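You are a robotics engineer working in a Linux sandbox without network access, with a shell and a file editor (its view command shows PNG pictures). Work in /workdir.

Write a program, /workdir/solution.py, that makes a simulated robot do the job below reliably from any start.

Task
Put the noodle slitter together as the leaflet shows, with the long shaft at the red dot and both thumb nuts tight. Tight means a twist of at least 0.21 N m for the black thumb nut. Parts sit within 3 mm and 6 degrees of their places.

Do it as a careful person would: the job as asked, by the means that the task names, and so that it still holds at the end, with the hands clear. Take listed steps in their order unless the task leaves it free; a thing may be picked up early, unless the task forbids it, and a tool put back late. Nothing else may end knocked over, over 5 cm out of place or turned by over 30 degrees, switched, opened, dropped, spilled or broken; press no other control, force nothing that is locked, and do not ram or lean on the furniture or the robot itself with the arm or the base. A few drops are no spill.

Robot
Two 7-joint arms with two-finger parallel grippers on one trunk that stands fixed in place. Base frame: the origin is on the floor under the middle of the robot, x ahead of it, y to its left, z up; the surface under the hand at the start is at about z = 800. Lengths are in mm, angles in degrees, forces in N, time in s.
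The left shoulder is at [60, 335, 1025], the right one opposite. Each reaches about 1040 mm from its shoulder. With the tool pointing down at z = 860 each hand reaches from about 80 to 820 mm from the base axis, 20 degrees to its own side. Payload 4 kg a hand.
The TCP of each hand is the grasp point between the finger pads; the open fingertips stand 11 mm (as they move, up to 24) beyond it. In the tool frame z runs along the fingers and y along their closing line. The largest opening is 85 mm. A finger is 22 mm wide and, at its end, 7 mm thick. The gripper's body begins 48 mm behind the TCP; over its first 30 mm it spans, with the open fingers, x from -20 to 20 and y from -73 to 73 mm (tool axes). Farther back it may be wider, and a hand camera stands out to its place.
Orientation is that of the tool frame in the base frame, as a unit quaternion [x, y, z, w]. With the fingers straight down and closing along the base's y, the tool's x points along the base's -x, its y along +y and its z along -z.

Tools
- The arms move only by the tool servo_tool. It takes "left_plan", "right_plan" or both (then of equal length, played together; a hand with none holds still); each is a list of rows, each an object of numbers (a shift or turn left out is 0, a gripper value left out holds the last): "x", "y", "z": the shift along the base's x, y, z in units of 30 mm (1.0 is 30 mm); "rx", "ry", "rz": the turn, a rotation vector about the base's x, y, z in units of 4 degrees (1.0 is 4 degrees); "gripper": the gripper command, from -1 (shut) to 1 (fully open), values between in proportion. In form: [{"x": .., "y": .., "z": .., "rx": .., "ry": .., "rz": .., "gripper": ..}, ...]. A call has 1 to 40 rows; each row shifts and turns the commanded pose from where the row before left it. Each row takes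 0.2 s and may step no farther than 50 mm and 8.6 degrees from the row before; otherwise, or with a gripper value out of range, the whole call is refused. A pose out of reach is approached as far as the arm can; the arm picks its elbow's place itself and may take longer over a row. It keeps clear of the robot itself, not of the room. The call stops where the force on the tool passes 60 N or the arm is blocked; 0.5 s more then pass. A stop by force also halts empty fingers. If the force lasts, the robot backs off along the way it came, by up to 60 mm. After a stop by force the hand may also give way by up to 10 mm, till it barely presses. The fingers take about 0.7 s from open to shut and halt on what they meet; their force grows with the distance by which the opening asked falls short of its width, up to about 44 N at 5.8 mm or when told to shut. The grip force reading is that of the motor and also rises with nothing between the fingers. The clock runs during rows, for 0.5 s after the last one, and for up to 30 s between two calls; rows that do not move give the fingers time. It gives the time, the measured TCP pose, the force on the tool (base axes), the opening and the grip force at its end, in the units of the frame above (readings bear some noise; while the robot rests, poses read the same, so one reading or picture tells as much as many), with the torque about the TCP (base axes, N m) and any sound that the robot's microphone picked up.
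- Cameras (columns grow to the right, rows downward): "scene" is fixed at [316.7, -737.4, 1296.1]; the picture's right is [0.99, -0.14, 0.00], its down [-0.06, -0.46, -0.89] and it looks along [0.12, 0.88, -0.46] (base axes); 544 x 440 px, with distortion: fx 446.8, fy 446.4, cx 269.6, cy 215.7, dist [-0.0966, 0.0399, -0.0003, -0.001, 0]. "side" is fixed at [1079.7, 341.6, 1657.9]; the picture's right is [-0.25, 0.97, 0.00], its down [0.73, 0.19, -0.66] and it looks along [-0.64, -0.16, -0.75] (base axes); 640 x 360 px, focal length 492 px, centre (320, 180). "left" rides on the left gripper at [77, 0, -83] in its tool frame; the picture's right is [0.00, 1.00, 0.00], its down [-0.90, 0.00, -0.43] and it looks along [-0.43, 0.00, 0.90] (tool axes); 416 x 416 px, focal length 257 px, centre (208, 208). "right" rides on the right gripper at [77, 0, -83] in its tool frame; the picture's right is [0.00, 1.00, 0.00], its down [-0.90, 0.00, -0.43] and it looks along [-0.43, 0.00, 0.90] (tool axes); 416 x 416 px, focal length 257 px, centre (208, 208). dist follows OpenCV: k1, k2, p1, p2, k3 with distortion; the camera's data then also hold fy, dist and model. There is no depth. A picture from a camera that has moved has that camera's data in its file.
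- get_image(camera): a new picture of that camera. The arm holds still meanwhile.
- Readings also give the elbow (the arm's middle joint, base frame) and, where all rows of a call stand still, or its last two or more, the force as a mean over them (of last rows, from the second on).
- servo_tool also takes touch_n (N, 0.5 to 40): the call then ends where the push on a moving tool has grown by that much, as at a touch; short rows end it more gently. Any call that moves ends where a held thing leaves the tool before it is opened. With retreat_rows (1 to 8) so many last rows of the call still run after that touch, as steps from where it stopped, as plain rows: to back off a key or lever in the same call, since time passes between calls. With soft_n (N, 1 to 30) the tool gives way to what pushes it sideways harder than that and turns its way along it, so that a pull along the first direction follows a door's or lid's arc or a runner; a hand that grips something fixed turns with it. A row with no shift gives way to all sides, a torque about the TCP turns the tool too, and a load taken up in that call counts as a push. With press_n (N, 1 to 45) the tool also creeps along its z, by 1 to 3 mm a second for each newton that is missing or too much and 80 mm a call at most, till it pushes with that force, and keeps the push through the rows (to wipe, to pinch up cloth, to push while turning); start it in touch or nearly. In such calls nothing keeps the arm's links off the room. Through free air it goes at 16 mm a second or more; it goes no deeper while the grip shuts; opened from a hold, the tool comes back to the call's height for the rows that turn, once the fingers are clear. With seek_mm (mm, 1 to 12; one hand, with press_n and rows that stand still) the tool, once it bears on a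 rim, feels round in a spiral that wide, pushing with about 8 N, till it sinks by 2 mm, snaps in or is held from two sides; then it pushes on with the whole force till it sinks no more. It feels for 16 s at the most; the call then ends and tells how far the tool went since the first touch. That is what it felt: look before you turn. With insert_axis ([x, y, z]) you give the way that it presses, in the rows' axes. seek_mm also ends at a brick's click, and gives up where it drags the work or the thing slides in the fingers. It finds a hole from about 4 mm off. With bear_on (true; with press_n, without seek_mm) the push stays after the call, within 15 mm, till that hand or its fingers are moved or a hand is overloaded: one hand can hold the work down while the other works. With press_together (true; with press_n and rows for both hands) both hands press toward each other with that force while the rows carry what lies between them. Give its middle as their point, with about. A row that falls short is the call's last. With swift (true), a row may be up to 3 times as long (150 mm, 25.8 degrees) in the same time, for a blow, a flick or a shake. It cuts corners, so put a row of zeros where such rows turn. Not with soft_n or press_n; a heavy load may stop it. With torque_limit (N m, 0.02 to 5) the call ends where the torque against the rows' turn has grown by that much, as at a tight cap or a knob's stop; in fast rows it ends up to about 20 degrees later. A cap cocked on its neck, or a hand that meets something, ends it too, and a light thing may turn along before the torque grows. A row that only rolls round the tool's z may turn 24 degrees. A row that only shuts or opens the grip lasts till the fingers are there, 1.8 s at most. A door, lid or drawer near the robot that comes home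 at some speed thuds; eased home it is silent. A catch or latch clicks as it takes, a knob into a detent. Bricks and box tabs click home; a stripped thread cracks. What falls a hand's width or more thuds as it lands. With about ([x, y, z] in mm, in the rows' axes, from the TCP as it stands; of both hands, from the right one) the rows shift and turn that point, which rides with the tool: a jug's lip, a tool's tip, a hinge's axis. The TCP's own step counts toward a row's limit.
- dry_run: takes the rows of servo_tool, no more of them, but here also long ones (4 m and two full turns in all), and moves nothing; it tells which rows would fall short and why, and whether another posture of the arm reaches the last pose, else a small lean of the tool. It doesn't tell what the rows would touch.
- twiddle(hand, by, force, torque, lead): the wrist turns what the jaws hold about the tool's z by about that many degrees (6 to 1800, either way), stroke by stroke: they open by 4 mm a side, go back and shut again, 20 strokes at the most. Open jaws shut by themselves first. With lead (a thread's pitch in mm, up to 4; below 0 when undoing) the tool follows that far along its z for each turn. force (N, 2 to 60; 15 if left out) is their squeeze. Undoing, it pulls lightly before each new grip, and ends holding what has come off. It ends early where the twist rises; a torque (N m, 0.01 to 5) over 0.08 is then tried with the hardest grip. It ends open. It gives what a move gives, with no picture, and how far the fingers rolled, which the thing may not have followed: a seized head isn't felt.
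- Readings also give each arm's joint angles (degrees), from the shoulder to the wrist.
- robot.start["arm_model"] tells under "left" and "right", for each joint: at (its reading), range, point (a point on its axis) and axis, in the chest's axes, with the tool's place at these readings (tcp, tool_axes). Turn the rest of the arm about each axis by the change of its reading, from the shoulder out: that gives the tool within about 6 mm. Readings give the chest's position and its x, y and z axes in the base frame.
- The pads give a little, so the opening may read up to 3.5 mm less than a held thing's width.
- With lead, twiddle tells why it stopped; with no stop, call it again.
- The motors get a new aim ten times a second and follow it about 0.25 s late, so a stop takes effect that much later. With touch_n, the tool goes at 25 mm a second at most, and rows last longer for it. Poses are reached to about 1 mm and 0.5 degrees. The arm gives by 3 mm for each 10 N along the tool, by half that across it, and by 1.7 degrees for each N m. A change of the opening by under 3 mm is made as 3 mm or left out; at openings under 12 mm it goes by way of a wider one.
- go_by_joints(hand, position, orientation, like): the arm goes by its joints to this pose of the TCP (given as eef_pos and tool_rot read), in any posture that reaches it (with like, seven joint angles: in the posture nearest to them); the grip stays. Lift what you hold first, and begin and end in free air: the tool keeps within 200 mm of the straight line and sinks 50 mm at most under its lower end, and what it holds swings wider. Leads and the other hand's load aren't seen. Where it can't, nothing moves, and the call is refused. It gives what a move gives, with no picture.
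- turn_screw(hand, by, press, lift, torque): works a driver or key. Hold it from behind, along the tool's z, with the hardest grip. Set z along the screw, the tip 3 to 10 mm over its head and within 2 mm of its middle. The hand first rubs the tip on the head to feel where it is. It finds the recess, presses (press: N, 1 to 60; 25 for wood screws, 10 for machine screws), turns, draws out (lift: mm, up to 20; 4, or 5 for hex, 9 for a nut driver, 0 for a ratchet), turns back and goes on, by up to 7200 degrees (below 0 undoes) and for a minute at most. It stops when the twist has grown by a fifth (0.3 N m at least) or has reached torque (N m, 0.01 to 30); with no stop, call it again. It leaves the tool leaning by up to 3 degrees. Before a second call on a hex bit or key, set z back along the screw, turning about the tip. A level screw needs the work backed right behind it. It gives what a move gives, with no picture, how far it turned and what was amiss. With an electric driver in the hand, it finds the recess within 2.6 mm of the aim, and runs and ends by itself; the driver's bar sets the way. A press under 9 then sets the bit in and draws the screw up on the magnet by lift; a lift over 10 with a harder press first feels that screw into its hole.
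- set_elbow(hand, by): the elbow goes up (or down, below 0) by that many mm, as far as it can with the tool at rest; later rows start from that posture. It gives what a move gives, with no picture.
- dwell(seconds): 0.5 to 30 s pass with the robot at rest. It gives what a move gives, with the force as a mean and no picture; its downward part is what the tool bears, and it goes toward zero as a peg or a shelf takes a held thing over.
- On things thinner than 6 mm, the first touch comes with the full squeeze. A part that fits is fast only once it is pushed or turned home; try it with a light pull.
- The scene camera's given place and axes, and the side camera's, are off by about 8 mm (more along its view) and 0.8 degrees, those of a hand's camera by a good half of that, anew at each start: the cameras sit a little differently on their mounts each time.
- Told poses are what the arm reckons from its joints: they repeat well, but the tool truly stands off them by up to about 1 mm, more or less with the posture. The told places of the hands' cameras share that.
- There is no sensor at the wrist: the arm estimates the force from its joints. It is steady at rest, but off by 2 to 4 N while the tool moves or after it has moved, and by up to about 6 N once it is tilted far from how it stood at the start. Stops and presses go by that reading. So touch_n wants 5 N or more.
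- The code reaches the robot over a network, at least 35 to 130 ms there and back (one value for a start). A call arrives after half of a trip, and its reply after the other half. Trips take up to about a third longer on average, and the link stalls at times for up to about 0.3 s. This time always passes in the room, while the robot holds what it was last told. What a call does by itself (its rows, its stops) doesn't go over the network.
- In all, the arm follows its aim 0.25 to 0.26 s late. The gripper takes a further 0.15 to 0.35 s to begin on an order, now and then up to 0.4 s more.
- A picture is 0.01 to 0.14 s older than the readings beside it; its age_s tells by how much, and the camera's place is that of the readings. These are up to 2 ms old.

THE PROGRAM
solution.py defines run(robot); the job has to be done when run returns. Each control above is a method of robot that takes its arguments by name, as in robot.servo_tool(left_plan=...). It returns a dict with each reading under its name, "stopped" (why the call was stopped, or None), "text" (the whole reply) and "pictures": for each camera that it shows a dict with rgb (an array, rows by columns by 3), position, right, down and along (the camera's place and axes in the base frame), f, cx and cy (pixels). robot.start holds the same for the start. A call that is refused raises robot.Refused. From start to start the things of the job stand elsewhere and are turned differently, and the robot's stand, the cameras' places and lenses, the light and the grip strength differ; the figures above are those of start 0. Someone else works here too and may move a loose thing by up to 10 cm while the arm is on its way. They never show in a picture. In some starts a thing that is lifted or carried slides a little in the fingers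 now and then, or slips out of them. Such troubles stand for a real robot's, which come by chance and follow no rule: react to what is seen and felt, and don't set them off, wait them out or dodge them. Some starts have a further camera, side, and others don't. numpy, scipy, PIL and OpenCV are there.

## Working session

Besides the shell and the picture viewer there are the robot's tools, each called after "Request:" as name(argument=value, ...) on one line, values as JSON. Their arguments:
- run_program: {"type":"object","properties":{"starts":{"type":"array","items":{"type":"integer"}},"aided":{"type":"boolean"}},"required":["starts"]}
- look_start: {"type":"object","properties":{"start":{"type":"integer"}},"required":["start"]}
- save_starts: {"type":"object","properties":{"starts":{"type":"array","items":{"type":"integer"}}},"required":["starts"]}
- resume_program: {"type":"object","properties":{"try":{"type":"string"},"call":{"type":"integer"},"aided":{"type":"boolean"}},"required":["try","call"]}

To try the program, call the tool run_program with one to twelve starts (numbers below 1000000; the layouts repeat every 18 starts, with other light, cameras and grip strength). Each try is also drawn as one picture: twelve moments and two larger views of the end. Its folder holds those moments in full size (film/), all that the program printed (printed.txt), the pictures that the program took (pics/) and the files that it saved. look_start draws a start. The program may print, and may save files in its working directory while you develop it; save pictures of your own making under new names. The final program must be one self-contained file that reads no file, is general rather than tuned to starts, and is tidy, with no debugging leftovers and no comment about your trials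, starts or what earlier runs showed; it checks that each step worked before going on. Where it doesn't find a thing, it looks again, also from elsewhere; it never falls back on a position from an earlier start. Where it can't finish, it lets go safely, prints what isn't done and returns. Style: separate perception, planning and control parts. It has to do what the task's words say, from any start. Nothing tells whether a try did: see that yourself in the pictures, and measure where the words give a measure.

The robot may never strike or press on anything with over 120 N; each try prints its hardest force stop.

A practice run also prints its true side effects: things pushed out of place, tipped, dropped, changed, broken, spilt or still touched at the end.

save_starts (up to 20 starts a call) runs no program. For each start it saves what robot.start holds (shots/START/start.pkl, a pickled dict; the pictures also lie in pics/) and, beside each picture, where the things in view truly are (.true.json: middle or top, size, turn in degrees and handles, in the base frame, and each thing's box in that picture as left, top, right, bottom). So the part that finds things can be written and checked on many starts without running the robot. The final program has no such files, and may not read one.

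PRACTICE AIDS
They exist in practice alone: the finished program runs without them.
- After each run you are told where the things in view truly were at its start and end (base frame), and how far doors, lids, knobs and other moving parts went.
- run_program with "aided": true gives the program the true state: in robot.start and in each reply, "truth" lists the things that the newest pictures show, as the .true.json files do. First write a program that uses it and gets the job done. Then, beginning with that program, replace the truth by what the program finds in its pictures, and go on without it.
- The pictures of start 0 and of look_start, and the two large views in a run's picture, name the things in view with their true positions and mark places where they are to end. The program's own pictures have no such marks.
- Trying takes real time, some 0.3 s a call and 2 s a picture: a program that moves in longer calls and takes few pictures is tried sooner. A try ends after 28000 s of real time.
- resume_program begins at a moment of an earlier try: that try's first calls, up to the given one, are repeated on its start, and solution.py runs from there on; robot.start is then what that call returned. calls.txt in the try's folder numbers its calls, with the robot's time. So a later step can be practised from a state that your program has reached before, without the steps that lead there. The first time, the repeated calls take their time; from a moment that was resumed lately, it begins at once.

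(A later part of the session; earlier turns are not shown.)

```bash
cd /workdir && cat src/c_see.py | head -520
```

```text
# ======================================================================================
# Perception
# ======================================================================================

class View:
    """A hand camera's picture, placed with the correction `mount` (shift, then turn, in camera axes).

    `hand` holds the corners of the convex pieces that ride with the tool and hide the room."""

    def __init__(self, picture, mount, tool_pos, hand):
        self.rgb = cv2.GaussianBlur(np.asarray(picture["rgb"], np.float32), (0, 0), 0.6)
        self.tone = np.log(self.rgb + 40)
        self.focal = picture["f"]
        self.centre = np.array([picture["cx"], picture["cy"]]) - 0.5
        self.told_eye = np.array(picture["position"], float)
        self.told_axes = Rotation.from_matrix(
            np.column_stack([picture[name] for name in ("right", "down", "along")])).as_matrix()
        self.tool_rot = Rotation.from_matrix(self.told_axes @ CAMERA_AXES.T)
        self.tool_pos, self.hand = np.array(tool_pos, float), hand
        self.remount(mount)

    def remount(self, mount):
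        self.eye = self.told_eye + self.told_axes @ mount[:3]
        self.axes = self.told_axes @ Rotation.from_rotvec(mount[3:]).as_matrix()
        self.maps = {}

    def project(self, points):
        local = (points - self.eye) @ self.axes
        return local[..., :2] / np.maximum(local[..., 2:], 1.0) * self.focal + self.centre

    def ray(self, pixels):
        flat = (np.asarray(pixels, float) - self.centre) / self.focal
        return np.concatenate([flat, np.ones_like(flat[..., :1])], -1) @ self.axes.T

    @property
    def clear(self):
        """1 where the picture shows the room, 0 on the hand and at the border."""
        if "clear" not in self.maps:
            mask = np.zeros(self.rgb.shape[:2], np.uint8)
            mask[1:-1, 1:-1] = 1
            for piece in self.hand:
                corners = self.project(self.tool_pos + self.tool_rot.apply(piece))
                cv2.fillConvexPoly(mask, cv2.convexHull(corners.round().astype(np.int32)), 0)
            self.maps["clear"] = cv2.erode(mask, np.ones((7, 7), np.uint8)).astype(np.float32)
        return self.maps["clear"]

    @property
    def colours(self):
        """Per pixel, from 0 to 1: how blue, red, yellow and dark it is beside the white table."""
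        if "colours" not in self.maps:
            pixels = self.rgb[self.clear > 0][::7]
            grey = pixels[np.ptp(pixels, axis=1) < 0.3 * pixels.max(1)]
            grey = grey if len(grey) > 100 else pixels
            white = np.median(grey[grey.sum(1) >= np.median(grey.sum(1))], axis=0)
            r, g, b = np.moveaxis(self.rgb / white, 2, 0)
            level = np.maximum(np.maximum(r, g), b) + 0.08
            self.maps["colours"] = np.dstack([
                ramp((b - r) / level, 0.15, 0.35),
                ramp((r - g) / level, 0.2, 0.35) * ramp((g - b) / level, 0.25, 0.12),
                ramp((g - b) / level, 0.1, 0.2) * ramp((r - g) / level, -0.05, 0.02),
                ramp(level, 0.65, 0.45) * ramp(np.abs(r - b) / level, 0.25, 0.15)]).astype(np.float32)
        return self.maps["colours"]

    def sample(self, image, pixels):
        pixels = np.asarray(pixels, np.float32)
        grid = pixels if pixels.ndim == 3 else pixels[None]
        values = cv2.remap(image, grid[..., 0], grid[..., 1], cv2.INTER_LINEAR, borderMode=cv2.BORDER_CONSTANT)
        return values if pixels.ndim == 3 else values[0]


BLUE, RED, YELLOW, DARK = range(4)


def ramp(value, start, end):
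    return np.clip((value - start) / (end - start), 0, 1)


# ---- Fitting shapes to the edges in pictures ------------------------------------------

def visible_edges(body, view, others):
    """The body's edge points that the view shows, their pixels, and the normals in the picture."""
    points, directions = body.edges(view.eye)
    pixels = view.project(points)
    shown = (view.sample(view.clear, pixels) > 0.99) & ((points - view.eye) @ view.axes[:, 2] > 20)
    for other in others:
        if other is not body and shown.any() and span(other.pos, body.pos) < 300:
            shown &= ~other.hides(points, view.eye, -0.2 if span(other.pos, body.pos) < 100 else 1.0)
    along = view.project(points + 0.1 * directions) - pixels
    along /= np.linalg.norm(along, axis=1, keepdims=True) + 1e-12
    return points[shown], pixels[shown], np.c_[-along[:, 1], along[:, 0]][shown]


def nearest_edges(view, pixels, normals, reach):
    """For each pixel the offset along its normal to the likeliest edge, and how plain that edge is."""
    offsets = np.arange(-2 * reach - 1.5, 2 * reach + 1.6, 0.5)
    line = pixels[:, None] + offsets[None, :, None] * normals[:, None]
    aside = np.c_[normals[:, 1], -normals[:, 0]][:, None]
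    profile = sum(view.sample(view.tone, line + shift * aside) for shift in (-0.8, 0, 0.8)) / 3
    slope = np.linalg.norm(profile[:, 2:] - profile[:, :-2], axis=2)
    slope *= view.sample(view.clear, line)[:, 1:-1] > 0.99
    before, middle, after = slope[:, :-2], slope[:, 1:-1], slope[:, 2:]
    plain = middle ** 2 / (middle ** 2 + 0.07 ** 2)
    merit = ((middle >= before) & (middle > after)) * plain * middle ** 0.3
    merit = merit * np.exp(-0.5 * (offsets[2:-2] / reach) ** 2)
    rows, best = np.arange(len(pixels)), merit.argmax(1)
    a, b, c = before[rows, best], middle[rows, best], after[rows, best]
    offset = offsets[2:-2][best] + 0.25 * np.clip((a - c) / np.minimum(a - 2 * b + c, -1e-6), -1, 1)
    return offset, plain[rows, best] * (merit[rows, best] > 0)


def edge_equations(body, view, others, reach):
    """Offsets to the seen edges, their weights, and their slopes by the body's pose and the camera's mount."""
    points, pixels, normals = visible_edges(body, view, others)
    if len(points) < 8:
        return None
    offset, plain = nearest_edges(view, pixels, normals, reach)
    local = (points - view.eye) @ view.axes
    slope = np.c_[normals, -(normals * local[:, :2]).sum(1) / local[:, 2]] * view.focal / local[:, 2:]
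    in_room = slope @ view.axes.T
    by_pose = np.c_[in_room, np.cross(points - body.top, in_room)]
    by_mount = np.c_[-slope, np.cross(slope, local)]
    return offset, plain / (1 + (offset / (0.6 * reach)) ** 2), by_pose, by_mount


def shift_body(body, step):
    pivot, turn = body.top, Rotation.from_rotvec(step[3:])
    body.pos, body.rot = pivot + step[:3] + turn.apply(body.pos - pivot), turn * body.rot


def fit(body, views, leeway, others=(), yaw=0.0, reaches=(4, 3, 2, 1.5, 1, 1)):
    """Moves the body onto its edges and tells how well they match.

    `leeway` holds the expected errors: along, then about the x, y and z axes turned by `yaw`."""
    scale = np.kron(np.eye(2), turned(yaw).as_matrix()) * np.r_[leeway[:3], np.radians(leeway[3:])]
    moved = np.zeros(6)
    for reach in reaches:
        normal, pull = np.eye(6), -moved
        for view in views:
            equations = edge_equations(body, view, others, reach)
            if equations:
                offset, weight, slopes = equations[0], equations[1], equations[2] @ scale
                normal += slopes.T @ (slopes * weight[:, None])
                pull = pull + slopes.T @ (offset * weight)
        step = np.linalg.solve(normal, pull)
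        moved += step
        shift_body(body, scale @ step)
    return match(body, views, others)


def match(body, views, others=()):
    """The share of the body's visible edges that the pictures bear out."""
    marks = []
    for view in views:
        _, pixels, normals = visible_edges(body, view, others)
        if len(pixels) >= 8:
            offset, plain = nearest_edges(view, pixels, normals, 1.0)
            marks.append(plain * np.exp(-0.5 * (offset / 0.8) ** 2))
    return float(np.concatenate(marks).mean()) if marks else 0.0


ON_TABLE = (10, 10, 0, 0, 0, 10)
IN_RACK = (0.5, 0.5, 0.3, 0.5, 0.5, 2)


# ---- Searching a level plane for shapes -----------------------------------------------

class Plan:
    """Several views merged on the level plane at height z, as seen from above."""

    def __init__(self, views, low, high, z, cell):
        self.low, self.cell, self.z = np.array(low[:2], float), cell, z
        xs, ys = np.meshgrid(np.arange(low[0], high[0], cell), np.arange(low[1], high[1], cell))
        grid = np.dstack([xs, ys, np.full(xs.shape, z)])
        self.edges = np.zeros(xs.shape + (2,), np.float32)
        self.colours = np.zeros(xs.shape + (4,), np.float32)
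        total = np.zeros(xs.shape, np.float32)
        for view in views:
            pixels = view.project(grid)
            sight = grid - view.eye
            steep = -sight[..., 2] / np.linalg.norm(sight, axis=2)
            clear = cv2.erode(view.sample(view.clear, pixels), np.ones((3, 3), np.uint8)) > 0.99
            weight = (clear * (sight @ view.axes[:, 2] > 20) * (steep > 0.55) * steep ** 6).astype(np.float32)
            tone = view.sample(view.tone, pixels)
            gx, gy = (cv2.Sobel(tone, cv2.CV_32F, dx, 1 - dx, scale=1 / 8) for dx in (1, 0))
            xx, yy, xy = (gx * gx).sum(2), (gy * gy).sum(2), (gx * gy).sum(2)
            self.edges += np.dstack([xx - yy, 2 * xy]) * (weight / (xx + yy + 0.04 ** 2))[..., None]
            self.colours += view.sample(view.colours, pixels) * weight[..., None]
            total += weight
        self.seen = total > 0
        self.edges /= total[..., None] + 1e-6
        self.colours /= total[..., None] + 1e-6

    def places(self, cells):
        return self.low + self.cell * np.asarray(cells, float)

    def keep_to(self, outline):
        """Leaves what lies outside the convex outline out of all searches."""
        inside = np.zeros(self.seen.shape, np.uint8)
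        cv2.fillConvexPoly(inside, ((outline - self.low) / self.cell).round().astype(np.int32), 1)
        self.seen &= inside > 0
        return self

    def offsets(self, radius):
        steps = np.arange(-int(radius / self.cell + 2), int(radius / self.cell + 2) + 1) * self.cell
        return np.meshgrid(steps, steps)

    def mean(self, colour, mask):
        kernel = mask.astype(np.float32) / mask.sum()
        return cv2.filter2D(self.colours[..., colour], -1, kernel, borderType=cv2.BORDER_CONSTANT)

    def band(self, colour, inner, outer):
        """Everywhere, the share of the colour between two radii."""
        radius = np.hypot(*self.offsets(outer))
        return self.mean(colour, (radius >= inner) & (radius <= outer))

    def outline(self, curves, yaw=0.0):
        """Everywhere, how well edges run along these curves, turned by yaw."""
        points, directions = (turned(yaw).apply(np.vstack(part)) for part in zip(*curves))
        size = len(self.offsets(np.abs(points[:, :2]).max())[0])
        cells = (points[:, :2] / self.cell).round().astype(int) + size // 2
        double = 2 * np.arctan2(directions[:, 1], directions[:, 0])
        score = 0
        for layer, values in enumerate((-np.cos(double), -np.sin(double))):
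            kernel = np.zeros((size, size), np.float32)
            np.add.at(kernel, (cells[:, 1], cells[:, 0]), values / len(values))
            score = score + cv2.filter2D(self.edges[..., layer], -1, kernel, borderType=cv2.BORDER_CONSTANT)
        return score

    def peaks(self, score, least, apart=25.0):
        """Places and values of the score's peaks, best first."""
        score, found = score * self.seen, []
        while len(found) < 20 and score.max() > least:
            row, column = np.unravel_index(score.argmax(), score.shape)
            found.append((np.r_[self.places([column, row]), self.z], float(score.max())))
            cv2.circle(score, (int(column), int(row)), int(apart / self.cell), 0, -1)
        return found


def disc_score(plan, kind):
    """Everywhere, from 0 to 1: how much it looks like the top of a round part of this kind."""
    radius = WIDTH[kind] / 2
    if kind == "ring":
        rim, bore = (plan.outline([circle(0, 0, 0, r, 0.5)]) for r in (radius, 6.6))
        return 0.8 * rim + 0.4 * bore - sum(plan.band(colour, 9, 18) for colour in (BLUE, RED, YELLOW))
    colour, inner = {"spacer": (BLUE, 8), "gear": (RED, 8), "bush": (YELLOW, 7), "nut": (DARK, 0)}[kind]
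    inside = plan.band(colour, inner, min(radius - 1, 18))
    return inside - 1.5 * plan.band(colour, radius + 4, radius + 8)


def find_discs(plan, kind, least=0.45):
    return [(Body(kind, place - HEIGHT[kind] * UP), score)
            for place, score in plan.peaks(disc_score(plan, kind), least)]


def find_oblong(plan, kind):
    """The likeliest poses of the frame, the plate or the rack, up to half a turn."""
    curves = [curve for piece in SHAPES[kind] for curve in piece.edges(UP * 1e3, 1.0)
              if np.allclose(curve[0][:, 2], HEIGHT[kind], atol=1)]
    best, best_yaw = np.full(plan.seen.shape, -1, np.float32), np.zeros(plan.seen.shape)
    xs, ys = plan.offsets(115)
    for yaw in np.arange(0, 180, 3.0):
        score = plan.outline(curves, yaw)
        if kind != "plate":
            along, across = (np.abs(xs * np.cos(a) + ys * np.sin(a)) for a in np.radians([yaw, yaw + 90]))
            colour, length, breadth = (DARK, 36, 15) if kind == "frame" else (YELLOW, 85, 30)
            beyond = np.maximum(along - length, across - breadth)
            contrast = plan.mean(colour, beyond < -1) - plan.mean(colour, (beyond > 8) & (beyond < 20))
            score = 0.7 * score + 0.4 * contrast
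        best_yaw[score > best] = yaw
        best = np.maximum(best, score)
    found = []
    for place, score in plan.peaks(best, 0.3, 60)[:4]:
        column, row = ((place[:2] - plan.low) / plan.cell).round().astype(int)
        found.append((Body(kind, place - HEIGHT[kind] * UP, turned(best_yaw[row, column])), score))
    return found


def colour_at(views, point, colour):
    """How strongly the views show the colour at a point."""
    pixels = [(view, view.project(point[None])) for view in views]
    values = [view.sample(view.colours, pixel)[0, colour] for view, pixel in pixels
              if view.sample(view.clear, pixel)[0] > 0.99]
    return float(np.mean(values)) if values else 0.0


def find_table(views, table):
    """The outline of the table top, as far as it lies in the work space."""
    plan = Plan(views, WORK_LOW, WORK_HIGH, table, 4.0)
    white = (plan.seen & (plan.colours.sum(2) < 0.25)).astype(np.uint8)
    white = cv2.morphologyEx(white, cv2.MORPH_OPEN, np.ones((7, 7), np.uint8))
    outlines = cv2.findContours(white, cv2.RETR_EXTERNAL, cv2.CHAIN_APPROX_SIMPLE)[0]
    if not outlines:
        raise Trouble("the table is not in view")
    return plan.places(cv2.convexHull(max(outlines, key=cv2.contourArea))[:, 0])


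def textured_points(views):
    """Places of the features that two views agree on."""
    sift, matcher = cv2.SIFT_create(contrastThreshold=0.02), cv2.BFMatcher()
    features = [sift.detectAndCompute(view.rgb.mean(2).astype(np.uint8), view.clear.astype(np.uint8))
                for view in views]
    features = [(view, *found) for view, found in zip(views, features) if len(found[0]) > 2]
    places = [np.zeros((0, 3))]
    for k, (one, keys_one, looks_one) in enumerate(features):
        for other, keys_other, looks_other in features[:k]:
            pairs = [a for a, b in matcher.knnMatch(looks_one, looks_other, k=2) if a.distance < 0.8 * b.distance]
            if not pairs:
                continue
            a = one.ray([keys_one[pair.queryIdx].pt for pair in pairs])
            b = other.ray([keys_other[pair.trainIdx].pt for pair in pairs])
            normal, base = np.cross(a, b), other.eye - one.eye
            size = np.linalg.norm(normal, axis=1) + 1e-9
            depth = (np.cross(base, b) * normal).sum(1) / size ** 2
            good = (np.abs(normal @ base) / size < 2) & (size > 0.15) & (depth > 80) & (depth < 700)
            places.append(one.eye + depth[good, None] * a[good])
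    return np.vstack(places)


def find_leaflet(views, table):
    """Points that cover the leaflet on its sloping stand, or None."""
    points = textured_points(views)
    points = points[points[:, 2] > table + 10]
    if len(points) < 20:
        return None
    trios = points[np.random.default_rng(0).integers(len(points), size=(600, 3))]
    normals = np.cross(trios[:, 1] - trios[:, 0], trios[:, 2] - trios[:, 0])
    normals /= np.linalg.norm(normals, axis=1, keepdims=True) + 1e-9
    on_plane = np.abs(np.einsum("tk,tpk->tp", normals, points[None] - trios[:, :1])) < 3
    on_plane &= ((np.abs(normals[:, 2]) > 0.2) & (np.abs(normals[:, 2]) < 0.8))[:, None]
    points = points[on_plane[on_plane.sum(1).argmax()]]
    if len(points) < 20:
        return None
    middle = points.mean(0)
    normal = np.linalg.svd(points - middle, full_matrices=False)[2][2]
    across = np.cross(UP, normal) / np.hypot(normal[0], normal[1])
    slope = np.cross(normal, across)
    sideways = (points - middle) @ across
    near = sideways[np.abs(sideways - np.median(sideways)) < LEAFLET_SIZE[0] * 0.8]
    foot = middle + across * np.percentile(near, [2, 98]).mean() + slope * (table - middle[2]) / slope[2]
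    return np.array([foot + across * a + slope * np.sign(slope[2]) * b
                     for a in np.linspace(-0.5, 0.5, 30) * LEAFLET_SIZE[0]
                     for b in np.linspace(0, 1, 22) * LEAFLET_SIZE[1]])


# ---- Calibrating a hand camera --------------------------------------------------------

MOUNT_LEEWAY = np.r_[5.0, 5.0, 9.0, np.radians([0.6, 0.6, 0.6])]
WORK_LOW, WORK_HIGH = (150, -520), (920, 820)


def rough_mount(views, table):
    """A first estimate of the camera's mount, from the coloured parts that several views show."""
    places, sightings = [], []
    for view in views:
        view.remount(np.zeros(6))
        plan = Plan([view], view.eye - 330, view.eye + 330, table + DISC_HEIGHT, 1.5)
        for kind in ("spacer", "gear"):
            for body, _ in find_discs(plan, kind, 0.55):
                index = next((k for k, place in enumerate(places) if span(place, body.pos) < 30), len(places))
                if index == len(places):
                    places.append(body.top)
                sightings.append((view, index, view.project(body.top)))

    def errors(values):
        for view in views:
            view.remount(values[:6] * MOUNT_LEEWAY)
        points = np.c_[values[7:].reshape(-1, 2), np.full(len(places), table + DISC_HEIGHT + 10 * values[6])]
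        return np.concatenate([values[:7]] + [view.project(points[k]) - pixel for view, k, pixel in sightings])

    start = np.r_[np.zeros(7), np.ravel([place[:2] for place in places])]
    values = least_squares(errors, start, loss="soft_l1").x
    errors(values)
    return values[:6] * MOUNT_LEEWAY, table + 10 * values[6]


def refine_mount(mount, views, bodies, rise):
    """Fits the mount and the bodies on the table to all views, the table being `rise` higher than thought."""
    scale = np.r_[MOUNT_LEEWAY, np.tile([10, 10, 0.2], len(bodies))]
    tall = [body for body in bodies if body.kind in ("frame", "rack")]
    for reach in (2, 1.5, 1, 1, 1):
        normal, pull = np.diag(1 / scale ** 2), -np.r_[mount, np.zeros(3 * len(bodies))] / scale ** 2
        for k, body in enumerate(bodies):
            columns = np.r_[0:6, 6 + 3 * k:9 + 3 * k]
            for view in views:
                equations = edge_equations(body, view, tall, reach)
                if equations:
                    offset, weight, by_pose, by_mount = equations
                    slopes = np.c_[by_mount, by_pose[:, [0, 1, 5]]]
                    normal[np.ix_(columns, columns)] += slopes.T @ (slopes * weight[:, None])
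                    pull[columns] += slopes.T @ ((offset - rise * by_pose[:, 2]) * weight)
        step = np.linalg.solve(normal, pull)
        mount = mount + step[:6]
        for view in views:
            view.remount(mount)
        for body, (x, y, yaw) in zip(bodies, step[6:].reshape(-1, 3)):
            shift_body(body, np.array([x, y, rise, 0, 0, yaw]))
        rise = 0.0
    return mount


# ---- The scene ------------------------------------------------------------------------

DISCS = ("spacer", "gear", "bush", "nut", "ring")
LEAST_MATCH, FRAME_MATCH = 0.3, 0.42
SEATED_MATCH = {"gear": 0.33, "short shaft": 0.42, "long shaft": 0.42, "crank": 0.42}


class Scene:
    """What is known of the table and the things on it."""

    def __init__(self, table):
        self.table = table
        self.outline = self.frame = self.rack = None
        self.leaflet = np.zeros((0, 3))
        self.frame_yaws = []
        self.loose = []
        self.built = []

    def on_frame(self, part):
        return part.out_of(self.frame.pos, self.frame.rot)

    def bodies(self):
        return [body for body in (self.frame, self.rack) if body] + self.loose + list(map(self.on_frame, self.built))

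    def obstacles(self, but=None):
        return np.vstack([self.leaflet] + [body.hull() for body in self.bodies() if body is not but])

    def taken(self, place, margin):
        """Whether a known thing stands within the margin of this place."""
        return bool((np.linalg.norm(self.obstacles()[:, :2] - place[:2], axis=1) < margin).any())

    def take_stock(self, views):
        """Finds all things anew."""
        if self.outline is None:
            self.outline = find_table(views, self.table)
        plans = {kind: Plan(views, WORK_LOW, WORK_HIGH, self.table + HEIGHT[kind], 2.0).keep_to(self.outline)
                 for kind in ("ring", "nut", "rack")}
        plans.update(dict.fromkeys(("frame", "plate", "spacer", "gear"), plans["ring"]), bush=plans["nut"])
        self.loose = []
        self.frame = self.find_ended(views, plans["frame"], "frame", RED_DOT) or self.frame
        if not self.frame:
            raise Trouble("the frame is not in sight")
        self.steady_frame()
        self.rack = self.find_ended(views, plans["rack"], "rack", KNOB_IN_RACK) or self.rack
        built = [part.kind for part in self.built]
        if self.rack:
            racked = [Body(kind, np.array(place)).out_of(self.rack.pos, self.rack.rot)
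                      for kind, place in RACK_PLACES.items() if kind not in built]
            self.loose = [part for part in racked if fit(part, views, IN_RACK, racked + [self.rack]) > LEAST_MATCH]
        if "plate" not in built:
            self.add_best(views, find_oblong(plans["plate"], "plate"), 1)
        for kind in DISCS:
            self.add_best(views, find_discs(plans[kind], kind), COUNT[kind] - built.count(kind))

    def add_best(self, views, candidates, count):
        known = self.bodies()
        for body, _ in candidates:
            body.pos[2] = self.table
        rated = [(score + fit(body, views, ON_TABLE, known), body) for body, score in candidates
                 if not self.taken(body.pos, 9) and score > 0.45]
        rated.sort(key=lambda pair: -pair[0])
        self.loose += [body for rating, body in rated[:count] if rating > 0.9]

    def find_ended(self, views, plan, kind, red_mark):
        """The frame or the rack, turned the way that its red mark shows."""
        candidates = find_oblong(plan, kind)
        if not candidates or candidates[0][1] < 0.45:
            return None
        body = candidates[0][0]
        body.pos[2] = self.table
        ways = [body, Body(kind, body.pos, turned(body.yaw + 180))]
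        body = max(ways, key=lambda way: colour_at(views, way.at(red_mark), RED))
        fit(body, views, ON_TABLE)
        return body

    def steady_frame(self):
        """Gives the frame the median of its last measured yaws, as far as they agree with the newest."""
        yaw = self.frame.yaw
        self.frame_yaws = [old for old in self.frame_yaws[-8:] if abs(wrap(old - yaw)) < 1.5] + [yaw]
        self.frame.rot = turned(yaw + np.median(wrap(np.array(self.frame_yaws) - yaw)))

    def refit_frame(self, view, in_front, keep_yaw=False):
        """Fits the frame to a close view, past a thing in front; tells whether it is still about where it was."""
        before = self.frame.copy()
        if fit(self.frame, [view], ON_TABLE, self.bodies() + [in_front]) < FRAME_MATCH:
            self.frame.pos, self.frame.rot = before.pos, before.rot
            return False
        if keep_yaw and abs(wrap(self.frame.yaw - before.yaw)) < 2.5:
            self.frame.rot = before.rot
        else:
            self.steady_frame()
        return True

    def shows_built(self, place, view):
        """Whether the view shows a part sitting at this place on the frame."""
        part, others = self.on_frame(place), self.bodies()
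        if part.kind == "gear":
            find_teeth(part, view, others)
        score = fit(part, [view], (1, 1, 2, 1, 1, 5), others)
        off = part.pos - self.on_frame(place).pos
        return score > SEATED_MATCH.get(part.kind, 0.5) and np.hypot(*off[:2]) < 4 and abs(off[2]) < 5

    def refit_loose(self, part, view):
        """Fits a loose part to a close view; tells whether it is still about where it was."""
        others = self.bodies()
        if part.kind not in RACK_PLACES:
            part.pos[2] = self.table
        if part.kind in DISCS:
            plan = Plan([view], part.pos - 70, part.pos + 70, part.top[2], 0.8)
            near = [body for body, _ in find_discs(plan, part.kind, 0.35) if span(body.pos, part.pos) < 20]
            if not near:
                return False
            part.pos = near[0].pos
            if part.kind == "gear":
                find_teeth(part, view, others)
        elif part.kind in RACK_PLACES:
            placed = [(body, body.into(self.rack.pos, self.rack.rot)) for body in self.loose if body.kind in RACK_PLACES]
            if fit(self.rack, [view], ON_TABLE, others) < LEAST_MATCH:
                return False
            for body, place in placed:
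```

```bash
cd /workdir && sed -n 520,600p src/c_see.py; cat src/d_plan.py
```

```text
            for body, place in placed:
                moved = place.out_of(self.rack.pos, self.rack.rot)
                body.pos, body.rot = moved.pos, moved.rot
            return fit(part, [view], IN_RACK, others, reaches=(2, 1.5, 1, 1)) > LEAST_MATCH
        return fit(part, [view], ON_TABLE, others) > LEAST_MATCH


def find_load(held, view, yaw):
    """How a thing sits in fingers that close across `yaw`; `held` is how it was taken up."""
    if held.kind == "gear":
        find_teeth(held, view, [])
    spin = 3.0 if held.kind in ("gear", "crank") else 0.0
    firm, slid = held.copy(), held.copy()
    firm_match = fit(firm, [view], (0, 0.5, 0, 0, 0, spin), yaw=yaw)
    slid_match = fit(slid, [view], (2.0, 0.5, 2.0, 0.2, 2.0, spin), yaw=yaw, reaches=(8, 6, 4, 3, 2, 1.5, 1, 1))
    if max(firm_match, slid_match) < LEAST_MATCH:
        raise Trouble(f"the {held.kind} does not sit well in the fingers")
    shift = np.linalg.norm(slid.pos - firm.pos)
    return slid if shift > 2.0 and slid_match > firm_match + 0.1 else firm


def find_tip(kind, near, view, within):
    """The top of a shaft or stud, looked for within a distance of `near`, and how well it matches."""
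    plan = Plan([view], near - within - 12, near + within + 12, near[2], 0.4)
    rows, columns = np.indices(plan.seen.shape)
    plan.seen &= np.linalg.norm(plan.places(np.dstack([columns, rows])) - near[:2], axis=2) < within
    candidates = []
    for yaw in np.arange(0, 90, 6.0) if kind == "square tip" else [0.0]:
        points, directions = Body(kind, near, turned(yaw)).edges(view.eye, 0.4)
        sight = points - view.eye
        flat = view.eye + sight * ((near[2] - view.eye[2]) / sight[:, 2:]) - near
        level = np.abs(directions[:, 2]) < 0.5
        score = plan.outline([(flat[level], directions[level])])
        candidates += [(value, Body(kind, place, turned(yaw))) for place, value in plan.peaks(score, 0.02, 2.0)[:3]]
    tips = [tip for _, tip in sorted(candidates, key=lambda pair: -pair[0])[:5]]
    rated = [(fit(tip, [view], (1, 1, 0, 0, 0, 5), reaches=(1.2, 1, 1)), tip) for tip in tips]
    score, tip = max(rated, key=lambda pair: pair[0], default=(0.0, None))
    if tip and kind == "square tip":
        tip.rot = turned(square_yaw(tip.pos, 3.6, view))
        score = fit(tip, [view], (1, 1, 0, 0, 0, 1), reaches=(1, 1))
    return tip, score


def square_yaw(middle, radius, view):
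    """The turn of a level square, from the way that edges run within the radius of its middle."""
    xs, ys = np.meshgrid(*[np.arange(-radius - 1, radius + 1.1, 0.25)] * 2)
    patch = view.sample(view.tone, view.project(middle + np.dstack([xs, ys, 0 * xs]))).sum(2)
    gy, gx = np.gradient(patch)
    slope = (gx + 1j * gy)[np.hypot(xs, ys) < radius]
    return float(np.degrees(np.angle((slope ** 4 / (np.abs(slope) + 1e-9)).sum())) / 4)


def find_teeth(gear, view, others):
    """Turns the gear about its axis till its teeth match the picture best."""
    start = gear.rot

    def rating(turn):
        gear.rot = start * turned(turn)
        return fit(gear.copy(), [view], (0.5, 0.5, 0, 0, 0, 1), [body for body in others if body is not gear],
                   reaches=(1.5, 1))

    gear.rot = start * turned(max(np.arange(-TOOTH_PITCH / 2, TOOTH_PITCH / 2, 2.0), key=rating))


# ======================================================================================
# Planning
# ======================================================================================

SHOULDERS = {"left": np.array([60.0, 335.0, 1025.0]), "right": np.array([60.0, -335.0, 1025.0])}
WRIST_BACK, WRIST_REACH, LEAST_REACH = 309.5, 715.0, 190.0
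HOVER = 60.0
CROSSING = 160.0
TIP_LEVEL = {"ring": 3.0, "spacer": 3.0, "gear": 3.0, "bush": 11.5, "nut": 5.0, "plate": 2.5,
             "short shaft": 79.0, "long shaft": 93.0, "crank": 7.0}


def leaflet_steps():
    """The parts in the leaflet's order, each at its place in the frame's axes."""
    short, long = SOCKET_X["short shaft"], SOCKET_X["long shaft"]
    steps = [("short shaft", short, BASE_TOP), ("long shaft", long, BASE_TOP)]
    for level in range(5):
        ring, spacer = (long, short) if level % 2 else (short, long)
        z = SOCKET_TOP + level * STACK_PITCH
        steps += [("ring", ring, z), ("spacer", spacer, z)]
    steps += [("gear", x, SOCKET_TOP + 5 * STACK_PITCH) for x in (short, long)]
    steps += [("plate", 0.0, SHOULDER_TOP)]
    steps += [("bush", x, BUSH_LEVEL) for x in (short, long)]
    steps += [("nut", x, PLATE_TOP) for x in POST_X]
    steps += [("crank", long, CRANK_LEVEL)]
    return [Body(kind, np.array([x, 0.0, z]), turned(-90 if kind == "crank" else 0)) for kind, x, z in steps]


@dataclass
class Pose:
    """A place of the TCP, with the tool's yaw and lean."""
    pos: np.ndarray
    yaw: float
    lean: float = 0.0

    @property
    def rot(self):
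        return attitude(self.yaw, self.lean)

    def shifted(self, shift):
        return Pose(self.pos + shift, self.yaw, self.lean)

    def raised(self, height):
        return self.shifted(height * UP)

    def toward(self, other, share):
        return Pose(*(a + share * (b - a) for a, b in
                      ((self.pos, other.pos), (self.yaw, other.yaw), (self.lean, other.lean))))

    def steps_to(self, other, pace):
        """Evenly spaced poses up to the other one, each within one row of the last."""
        turn = np.hypot(other.yaw - self.yaw, other.lean - self.lean)
        count = int(max(1, np.ceil(np.linalg.norm(other.pos - self.pos) / pace), np.ceil(turn / 7.0)))
        return [self.toward(other, (k + 1) / count) for k in range(count)]


def wrist_turn(side, pose):
    """How far the last joint stands from the middle of its range."""
    return wrap(pose.yaw - bearing(pose.pos - SHOULDERS[side]) - 180)


def unwound(side, pose):
    """The same pose, its yaw counted the way that the last joint gets there."""
    return Pose(pose.pos, bearing(pose.pos - SHOULDERS[side]) + 180 + wrist_turn(side, pose), pose.lean)


def wrist_place(side, pose):
    return pose.pos - pose.rot.apply([0, 0, WRIST_BACK]) - SHOULDERS[side]


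def in_reach(side, pose):
    wrist = wrist_place(side, pose)
    return (np.linalg.norm(wrist) <= WRIST_REACH and np.hypot(*wrist[:2]) >= LEAST_REACH
            and abs(wrist_turn(side, pose)) <= 155)


def drawn_in(side, pose):
    """The pose, drawn toward the shoulder if it is too far away."""
    wrist = wrist_place(side, pose)
    excess = np.hypot(*wrist[:2]) - np.sqrt(max(WRIST_REACH ** 2 - wrist[2] ** 2, 0))
    return pose.shifted(-max(excess, 0) * heading(bearing(wrist)))


def clearance(pose, boxes, obstacles):
    """The least distance from the boxes, which ride with the tool, to the obstacles."""
    near = obstacles[np.linalg.norm(obstacles[:, :2] - pose.pos[:2], axis=1) < 200]
    if not len(near):
        return 100.0
    points = pose.rot.inv().apply(near - pose.pos)[:, None]
    outside = np.maximum(np.maximum(boxes[:, 0] - points, points - boxes[:, 1]), 0)
    return float(np.sqrt((outside ** 2).sum(2).min()))


def route(side, start, goal, boxes, obstacles, table):
    """Poses that lead up, across above all things, and down to the goal."""
    goal = unwound(side, goal)
    hang = boxes[:, 1, 2].max()
    height = max(start.pos[2], goal.pos[2], table + CROSSING + hang)
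    while True:
        corners = [pose.raised(height - pose.pos[2]) for pose in (start, goal)]
        ends = [drawn_in(side, pose) for pose in corners]
        across = ends[0].steps_to(ends[1], 45)
        if height > table + 340 or all(clearance(pose, boxes, obstacles) > 12 for pose in across):
            break
        height += 20
    up, down = start.steps_to(corners[0], 30), corners[1].steps_to(goal, 30)
    return [drawn_in(side, pose) for pose in up] + across + [drawn_in(side, pose) for pose in down[:-1]] + [goal]


def grasp_pose(part, yaw, lean=0.0):
    """The tool's pose when its shut fingers hold the part."""
    tool = attitude(yaw, lean)
    tips = part.at((0, 0, TIP_LEVEL[part.kind] + 11 * abs(np.sin(np.radians(lean)))))
    return Pose(tips - tool.apply([0, 0, fingertip(WIDTH[part.kind])]), yaw, lean)


def grasp_opening(part):
    return WIDTH[part.kind] + 18


def grasp_yaws(part):
    if part.kind == "plate":
        return [part.yaw, part.yaw + 180]
    if part.kind == "crank":
        return [part.yaw + turn + skew for turn in (0, 180) for skew in (0, -12, 12)]
    if part.kind == "gear":
        return part.yaw + np.arange(TOOTH_PITCH / 2, 360, TOOTH_PITCH)
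    return np.arange(0, 360, 15.0)


def plan_grasp(side, part, scene, leans=(0.0,), allowed=lambda yaw: True):
    """The grasp that leaves the hand the most room, and that room; None if the arm has no grasp."""
    obstacles, boxes = scene.obstacles(but=part), hand_boxes(grasp_opening(part))
    best = None
    for lean in leans:
        for yaw in filter(allowed, grasp_yaws(part)):
            pose = grasp_pose(part, yaw, lean)
            if in_reach(side, pose) and in_reach(side, pose.raised(HOVER)):
                room = min(clearance(pose.raised(height), boxes, obstacles) for height in (0, HOVER / 2, HOVER))
                merit = min(room, 20) - abs(wrist_turn(side, pose)) / 60 - abs(lean) / 4
                if best is None or merit > best[0]:
                    best = merit, pose, room
    return best and best[1:]


def tool_for(load, pos, yaw):
    """The tool's pose, at this yaw, that sets the held thing upright at pos."""
    axis = load.rot.apply(UP)
    lean = float(np.degrees(np.arctan2(-axis[0], -axis[2])))
    return Pose(pos - attitude(yaw, lean).apply(load.pos), yaw, lean)


def frame_yaw(side, frame):
    """The tool's yaw for work at the frame: the fingers close across it."""
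    return min((frame.yaw, frame.yaw + 180), key=lambda yaw: abs(wrist_turn(side, Pose(frame.pos, yaw))))


def free_spot(scene, near, sides):
    """A bare place on the table, close to `near`, that these arms reach."""
    obstacles = scene.obstacles()
    bulk = np.where(obstacles[:, 2] > scene.table + 40, 70.0, 0.0)
    outline = scene.outline.astype(np.float32)
    best, spot = -np.inf, None
    for x in np.arange(WORK_LOW[0], WORK_HIGH[0], 15.0):
        for y in np.arange(WORK_LOW[1], WORK_HIGH[1], 15.0):
            place = np.array([x, y, scene.table])
            if (cv2.pointPolygonTest(outline, (float(x), float(y)), True) > 90
                    and all(260 < span(place, SHOULDERS[side]) < 640 for side in sides)):
                room = (np.linalg.norm(obstacles[:, :2] - place[:2], axis=1) - bulk).min()
                merit = min(room, 65) - span(place, near) / 50
                if merit > best:
                    best, spot = merit, place
    if spot is None:
        raise Trouble("there is no bare place on the table")
    return spot
```

```bash
cd /workdir && cat src/e_act.py
```

```text
# ======================================================================================
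# Control
# ======================================================================================

TABLE_GUESS = 800.0
TOUCH, FIRM_PUSH = 8.0, 30.0
PALM_ROOM = 43.0
NUT_LEAD, NUT_TWIST = 1.25, 0.35
ATTEMPTS = 5
READY_JOINTS = [-10, 10, 0, 85, 0, 85, 0]
PARKED = {"left": Pose(np.array([330.0, 520.0, 1120.0]), 180), "right": Pose(np.array([330.0, -480.0, 1120.0]), 180)}
OVERVIEWS = {"right": [(330, -280), (590, -280)],
             "left": [(330, 560), (590, 560), (590, 280), (590, 0), (330, 0), (330, 280)]}
TURNED_VIEWS = {"right": [(400, -120, 210, yaw, 0) for yaw in (90, 180, 290)],
                "left": [(420, 200, 200, yaw, 0) for yaw in (290, 200, 110, 20)] + [(560, 200, 230, 15, 25)]}


class Arm:
    """One arm with its gripper and its camera; `load` is the thing that it holds, in the tool's axes."""

    def __init__(self, robot, side):
        self.robot, self.side = robot, side
        self.mount = np.zeros(6)
        self.load = None
        self.read(robot.start)

    def read(self, reply):
        self.pos = np.array(reply[self.side + "_eef_pos"], float)
        self.rot = Rotation.from_quat(reply[self.side + "_tool_rot"])
        self.opening = float(reply[self.side + "_gripper_width"])

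    @property
    def pose(self):
        yaw, pitch, _ = (self.rot * FINGERS_DOWN.inv()).as_euler("ZYX", degrees=True)
        return unwound(self.side, Pose(self.pos, yaw, -pitch))

    @property
    def held(self):
        return self.load and self.load.out_of(self.pos, self.rot)

    def hold(self, body):
        self.load = body.into(self.pos, self.rot)

    def boxes(self):
        boxes = hand_boxes(self.opening)
        if self.load:
            hull = self.load.hull()
            boxes = np.vstack([boxes, [(hull.min(0), hull.max(0))]])
        return boxes

    def call(self, control, **arguments):
        """Uses one of the robot's controls; gives the reason if it was stopped."""
        try:
            reply = getattr(self.robot, control)(**arguments)
        except self.robot.Refused as refusal:
            raise Trouble(f"the robot refused: {refusal}") from refusal
        self.read(reply)
        return reply["stopped"]

    def play(self, rows, **options):
        for first in range(0, len(rows), 40):
            stopped = self.call("servo_tool", **{self.side + "_plan": rows[first:first + 40]}, **options)
            self.check_load(settle=bool(stopped))
            if stopped:
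                return stopped
        return None

    def check_load(self, settle):
        if self.load and settle:
            self.call("dwell", seconds=0.5)
        if self.load and self.opening < WIDTH[self.load.kind] - 5:
            kind, self.load = self.load.kind, None
            raise Trouble(f"the {kind} slipped out of the fingers")

    def follow(self, poses, opening=None, rest=1, **options):
        rows, pos, rot = [], self.pos, self.rot
        for pose in poses:
            values = np.r_[(pose.pos - pos) / 30, (pose.rot * rot.inv()).as_rotvec(degrees=True) / 4]
            rows.append(dict(zip(("x", "y", "z", "rx", "ry", "rz"), map(float, values))))
            pos, rot = pose.pos, pose.rot
        if opening is not None:
            rows[-1]["gripper"] = opening / 42.5 - 1
        return self.play(rows + [{}] * rest, **options)

    def straight(self, goal, pace):
        start = self.pose
        return start.steps_to(Pose(goal.pos, start.yaw + wrap(goal.yaw - start.yaw), goal.lean), pace)

    def go(self, goal, pace=30.0):
        """Moves straight to the goal, through free air."""
        stopped = self.follow(self.straight(goal, pace))
        if stopped:
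            raise Trouble(f"the {self.side} arm was stopped: {stopped}")

    def feel(self, goal, pace=5.0, force=TOUCH):
        """Moves gently to the goal; tells whether it touched something on the way."""
        return bool(self.follow(self.straight(goal, pace), rest=0, touch_n=force))

    def line_up(self, goal, within):
        """Comes down onto the goal, again if it misses it sideways."""
        self.go(goal, 10)
        for _ in range(3):
            if span(self.pos, goal.pos) > within or abs(wrap(self.pose.yaw - goal.yaw)) > within:
                self.go(goal.raised(4), 10)
                self.go(goal, 10)

    def grip(self, opening):
        self.play([{"gripper": opening / 42.5 - 1}, {}])

    def release(self):
        self.load = None
        self.grip(min(self.opening + 16, 85))

    def rise(self, height):
        self.go(self.pose.raised(height))

    def look(self, past_load=False):
        picture = self.robot.get_image(camera=self.side)["pictures"][self.side]
        hand = hand_outline(self.opening) + ([self.load.hull()] if past_load and self.load else [])
        return View(picture, self.mount, self.pos, hand)


class Fitter:
    """Carries out the job: the left arm assembles, the right one fetches what lies too far away."""

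    def __init__(self, robot):
        self.arms = {side: Arm(robot, side) for side in ("right", "left")}
        self.arm = self.arms["left"]
        self.scene = Scene(TABLE_GUESS)
        self.steps = leaflet_steps()

    # ---- Getting about ----------------------------------------------------------------

    def travel(self, arm, goal, opening=None):
        for other in self.arms.values():
            if other is not arm:
                self.park(other)
        self.cross(arm, goal, opening)

    def park(self, arm):
        if span(arm.pos, PARKED[arm.side].pos) > 30 or arm.pos[2] < PARKED[arm.side].pos[2] - 30:
            self.cross(arm, PARKED[arm.side])

    def cross(self, arm, goal, opening=None):
        poses = route(arm.side, arm.pose, goal, arm.boxes(), self.scene.obstacles(), self.scene.table)
        stopped = arm.follow(poses, None if arm.load else opening, rest=2)
        if stopped:
            raise Trouble(f"the {arm.side} arm was stopped: {stopped}")

    # ---- Looking round ----------------------------------------------------------------

    def tour(self, arm, turned_views=False):
        stops = [(x, y, 300, 180, -25) for x, y in OVERVIEWS[arm.side]] + turned_views * TURNED_VIEWS[arm.side]
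        views = []
        for x, y, height, yaw, lean in stops:
            self.travel(arm, Pose(np.array([x, y, self.scene.table + height]), yaw, lean), 85)
            views.append(arm.look(past_load=True))
        return views

    def get_ready(self):
        """Brings the arms into a known posture, finds all things and calibrates the cameras on them."""
        scene = self.scene
        for side, arm in self.arms.items():
            arm.call("go_by_joints", hand=side, position=PARKED[side].pos.tolist(),
                     orientation=PARKED[side].rot.as_quat().tolist(), like=READY_JOINTS)
        views = {side: self.tour(arm, True) for side, arm in self.arms.items()}
        self.travel(self.arm, Pose(np.array([420.0, 200.0, scene.table + 230]), 180), 20)
        for side, arm in self.arms.items():
            arm.mount, scene.table = rough_mount(views[side], TABLE_GUESS)
        leaflet = find_leaflet(views["left"], scene.table)
        if leaflet is not None:
            scene.leaflet = leaflet
        scene.take_stock(views["left"] + views["right"])
        rise = self.feel_table() - scene.table
        self.arm.mount = refine_mount(self.arm.mount, views["left"], scene.bodies(), rise)
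        scene.table += rise
        scene.leaflet += rise * UP
        helper = self.arms["right"]
        helper.mount = refine_mount(helper.mount, views["right"], [body.copy() for body in scene.bodies()], 0.0)
        scene.take_stock(views["left"] + views["right"])

    def feel_table(self):
        arm = self.arm
        above = Pose(free_spot(self.scene, arm.pos, ["left"]) + (fingertip(20) + 30) * UP, 180)
        self.travel(arm, above)
        if not arm.feel(above.raised(-55), 2, 6):
            raise Trouble("the table is not where the pictures show it")
        height = arm.pos[2] - fingertip(arm.opening)
        arm.go(above)
        return height

    def survey(self, thorough):
        self.scene.take_stock([view for arm in self.arms.values() for view in self.tour(arm, thorough)])

    # ---- Picking up -------------------------------------------------------------------

    def pick(self, arm, part, grasp):
        scene = self.scene
        self.travel(arm, grasp.raised(HOVER), grasp_opening(part))
        skew = grasp.yaw - part.yaw
        if not scene.refit_loose(part, arm.look()):
            raise Trouble(f"the {part.kind} is not where it was")
        yaw = part.yaw + skew if part.kind in ("plate", "crank") else grasp.yaw
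        if part.kind == "gear":
            yaw += wrap(part.yaw + TOOTH_PITCH / 2 - yaw, TOOTH_PITCH)
        grasp = grasp_pose(part, yaw, grasp.lean)
        arm.go(grasp.raised(25))
        if arm.feel(grasp):
            raise Trouble(f"the fingers met something beside the {part.kind}")
        arm.grip(0)
        if abs(arm.opening + 1.5 - WIDTH[part.kind]) > 3.5:
            raise Trouble(f"the fingers missed the {part.kind}")
        if part.kind == "plate":
            part.rot = turned(part.yaw + wrap(arm.pose.yaw - part.yaw, 180))
        arm.hold(part)
        arm.load.pos[1] = 0.0
        scene.loose.remove(part)
        arm.go(arm.pose.raised(30), 10)

    def set_down(self, arm, near):
        """Puts the load on a bare place that the left arm reaches."""
        spot = free_spot(self.scene, near, {arm.side, "left"})
        goal = tool_for(arm.load, spot, bearing(spot - SHOULDERS[arm.side]) + 180)
        self.travel(arm, goal.raised(20))
        arm.feel(goal.raised(-8), 3)
        body = arm.held
        arm.release()
        self.scene.loose.append(Body(body.kind, np.r_[body.pos[:2], self.scene.table], turned(body.yaw)))
        arm.rise(40)

    def fetch(self, kind):
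        """Takes a part of this kind into the left hand; the right arm or a leaning hand brings a far one nearer."""
        scene = self.scene
        parts = sorted((part for part in scene.loose if part.kind == kind),
                       key=lambda part: span(part.pos, scene.frame.pos))
        if not parts:
            raise Trouble(f"no {kind} is in sight")
        for part in parts:
            plan = plan_grasp("left", part, scene)
            if plan and plan[1] > 2:
                return self.pick(self.arm, part, plan[0])
        plans = [(plan, side) for side in (["left"] if kind in RACK_PLACES else self.arms)
                 if (plan := plan_grasp(side, parts[0], scene, (0, -8, -16, -24, 8, 16)))]
        if not plans:
            raise Trouble(f"the {kind} is out of reach")
        (grasp, _), side = max(plans, key=lambda entry: min(entry[0][1], 10) - abs(entry[0][0].lean) / 4)
        self.pick(self.arms[side], parts[0], grasp)
        if kind in RACK_PLACES:
            return None
        self.set_down(self.arms[side], parts[0].pos)
        part = scene.loose[-1]
        plan = plan_grasp("left", part, scene)
        if not plan:
            raise Trouble(f"the {kind} is out of reach")
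        return self.pick(self.arm, part, plan[0])

    # ---- Fitting parts ----------------------------------------------------------------

    def sight(self, place, level, ahead=0.0, aside=0.0, yaw=None):
        """Holds the load above its place, and measures both it and the frame in one picture."""
        arm, scene = self.arm, self.scene
        yaw = frame_yaw("left", scene.frame) if yaw is None else yaw
        above = scene.frame.at((*place.pos[:2], level)) + ahead * heading(yaw) + aside * heading(yaw + 90)
        self.travel(arm, tool_for(arm.load, above, yaw))
        view = arm.look()
        arm.hold(find_load(arm.held, view, arm.pose.yaw))
        if not scene.refit_frame(view, arm.held, keep_yaw=True):
            raise Trouble("the frame is not where it was")
        return view

    def shaft_tip(self, place, view):
        """The top of the shaft that runs through this place; the shaft may lean in its socket."""
        shaft = next(part for part in self.scene.built if part.kind in TIPS and span(part.pos, place.pos) < 5)
        tip, score = find_tip(TIPS[shaft.kind], self.scene.on_frame(shaft).top, view, 8)
        if score < LEAST_MATCH:
            raise Trouble(f"the top of the {shaft.kind} is not to be seen")
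        return tip

    def over(self, point, yaw=None):
        return tool_for(self.arm.load, point, frame_yaw("left", self.scene.frame) if yaw is None else yaw)

    def yaw_for(self, yaw, period):
        """The tool's yaw that gives the load this yaw, up to its symmetry."""
        return self.arm.pose.yaw + wrap(yaw - self.arm.held.yaw, period)

    def enter(self, mouth, depth, gap=3.0, within=0.6):
        """Lines the load up a gap above the pose where it begins to go on, and lowers it, feeling for the way."""
        arm = self.arm
        arm.go(mouth.raised(max(arm.pos[2] - mouth.pos[2] - 5, gap + 7)))
        arm.line_up(mouth.raised(gap), within)
        if arm.feel(mouth.raised(-depth), 2, 6) and arm.pos[2] > mouth.pos[2] - 4:
            arm.play([{}] * 3, press_n=8, seek_mm=3)
            if arm.pos[2] > mouth.pos[2] - 4:
                raise Trouble(f"the {arm.load.kind} did not go on")

    def push_home(self, seat, pace=3.0):
        """Lowers the load till it bears, pushing harder if that is short of its seat."""
        arm = self.arm
        for force in (TOUCH, FIRM_PUSH):
            arm.feel(seat.raised(-4 - force / 4), pace, force)
            if arm.pos[2] < seat.pos[2] + 2:
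                return
        if arm.pos[2] > seat.pos[2] + 4:
            raise Trouble(f"the {arm.load.kind} stands {arm.pos[2] - seat.pos[2]:.0f} mm too high")

    def fit_shaft(self, place):
        self.sight(place, SOCKET_TOP + 20)
        seat = self.over(self.scene.frame.at(place.pos))
        self.enter(seat.raised(SOCKET_TOP - BASE_TOP), 7)
        self.push_home(seat)

    def fit_disc(self, place):
        arm, scene = self.arm, self.scene
        view = self.sight(place, CROSSING, ahead=30)
        tip = self.shaft_tip(place, view)
        yaw = None
        if place.kind == "gear" and scene.built[-1].kind == "gear":
            mate = scene.on_frame(scene.built[-1])
            find_teeth(mate, view, scene.bodies()[:-1] + [arm.held])
            fit(mate, [view], (1, 1, 1, 0, 0, 3), scene.bodies()[:-1] + [arm.held])
            yaw = self.yaw_for(2 * scene.frame.yaw - mate.yaw + TOOTH_PITCH / 2, TOOTH_PITCH)
        self.enter(self.over(tip.pos, yaw), 8)
        seat = self.over(scene.frame.at(place.pos), yaw)
        lowest = tip.pos[2] - PALM_ROOM
        if seat.pos[2] - 6 > lowest:
            self.push_home(seat, 5)
        else:
            arm.feel(seat.raised(lowest - seat.pos[2]))

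    def fit_plate(self, place):
        frame = self.scene.frame
        self.sight(place, CROSSING, aside=55)
        seat = self.over(frame.at(place.pos), self.yaw_for(frame.yaw, 180))
        self.enter(seat.raised(STUD_TOP - SHOULDER_TOP), 12, gap=18, within=0.35)
        self.push_home(seat)

    def fit_bush(self, place):
        view = self.sight(place, CROSSING, ahead=30)
        self.enter(self.over(self.shaft_tip(place, view).pos), 7)
        seat = self.over(self.scene.frame.at(place.pos))
        self.arm.feel(seat.raised(PLATE_TOP - BUSH_LEVEL + 2), 3)
        self.push_home(seat, 2)

    def fit_nut(self, place):
        arm, frame = self.arm, self.scene.frame
        view = self.sight(place, CROSSING, ahead=30)
        stud = frame.at((*place.pos[:2], STUD_TOP))
        tip, score = find_tip("stud tip", stud, view, 3)
        self.enter(self.over(tip.pos if score > LEAST_MATCH else stud), 15)
        arm.load = None
        for _ in range(6):
            stopped = arm.call("twiddle", hand=arm.side, by=1800, force=15, torque=NUT_TWIST, lead=NUT_LEAD)
            if stopped:
                break
        if "torque asked" not in (stopped or ""):
            raise Trouble(f"the nut did not get tight: {stopped}")

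    def fit_crank(self, place):
        arm, frame = self.arm, self.scene.frame
        goal = frame.yaw + place.yaw
        view = self.sight(place, CROSSING, ahead=30, yaw=self.yaw_for(goal, 360))
        tip = self.shaft_tip(place, view)
        yaw = self.yaw_for(goal + wrap(tip.yaw - goal, 90), 360)
        self.enter(self.over(tip.pos, yaw), 8)
        self.push_home(self.over(frame.at(place.pos), yaw))
        arm.go(self.over(np.r_[frame.at(place.pos)[:2], arm.held.pos[2] + 1], self.yaw_for(goal, 360)))

    def is_built(self, place):
        """Looks whether the part sits at its place, if need be from both sides."""
        arm, scene = self.arm, self.scene
        yaw = frame_yaw("left", scene.frame)
        for aside in (25, -25):
            self.travel(arm, Pose(scene.frame.at((*place.pos[:2], CROSSING + 25)) + aside * heading(yaw + 90), yaw), 85)
            view = arm.look()
            if scene.refit_frame(view, scene.on_frame(place)) and scene.shows_built(place, view):
                return True
        return False

    # ---- The job ----------------------------------------------------------------------

    def fit_part(self, place):
        ways = {"short shaft": self.fit_shaft, "long shaft": self.fit_shaft, "plate": self.fit_plate,
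                "bush": self.fit_bush, "nut": self.fit_nut, "crank": self.fit_crank}
        if not self.arm.load:
            self.fetch(place.kind)
        ways.get(place.kind, self.fit_disc)(place)
        self.arm.release()
        self.arm.rise(40)
        if not self.is_built(place):
            raise Trouble(f"the {place.kind} is not at its place")

    def recover(self, failures):
        """Frees the hands and finds all things anew; after a second failure the load is taken up afresh."""
        for arm in self.arms.values():
            if not arm.load:
                arm.release()
        self.survey(thorough=failures > 1)
        for arm in self.arms.values():
            if arm.load and arm.load.kind not in RACK_PLACES and (failures > 1 or arm is not self.arm):
                self.set_down(arm, arm.pos)

    def build(self, place):
        for failures in range(ATTEMPTS):
            try:
                if failures:
                    self.recover(failures)
                if not (failures and not self.arm.load and self.is_built(place)):
                    self.fit_part(place)
                self.scene.built.append(place)
                return
            except Trouble as trouble:
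                print(f"Trouble with the {place.kind}: {trouble}")
        raise Trouble(f"the {place.kind} could not be fitted")

    def assemble(self):
        for place in self.steps[len(self.scene.built):]:
            self.build(place)

    def withdraw(self):
        for arm in self.arms.values():
            if arm.load:
                self.set_down(arm, arm.pos)
            arm.release()
            self.park(arm)


def run(robot):
    fitter = Fitter(robot)
    for stage in ((fitter.get_ready, fitter.assemble), (fitter.withdraw,)):
        try:
            for work in stage:
                work()
        except Trouble as trouble:
            print("Stopped:", trouble)
    missing = [place.kind for place in fitter.steps[len(fitter.scene.built):]]
    print("Not fitted: " + ", ".join(missing) if missing else "The slitter is assembled.")
```

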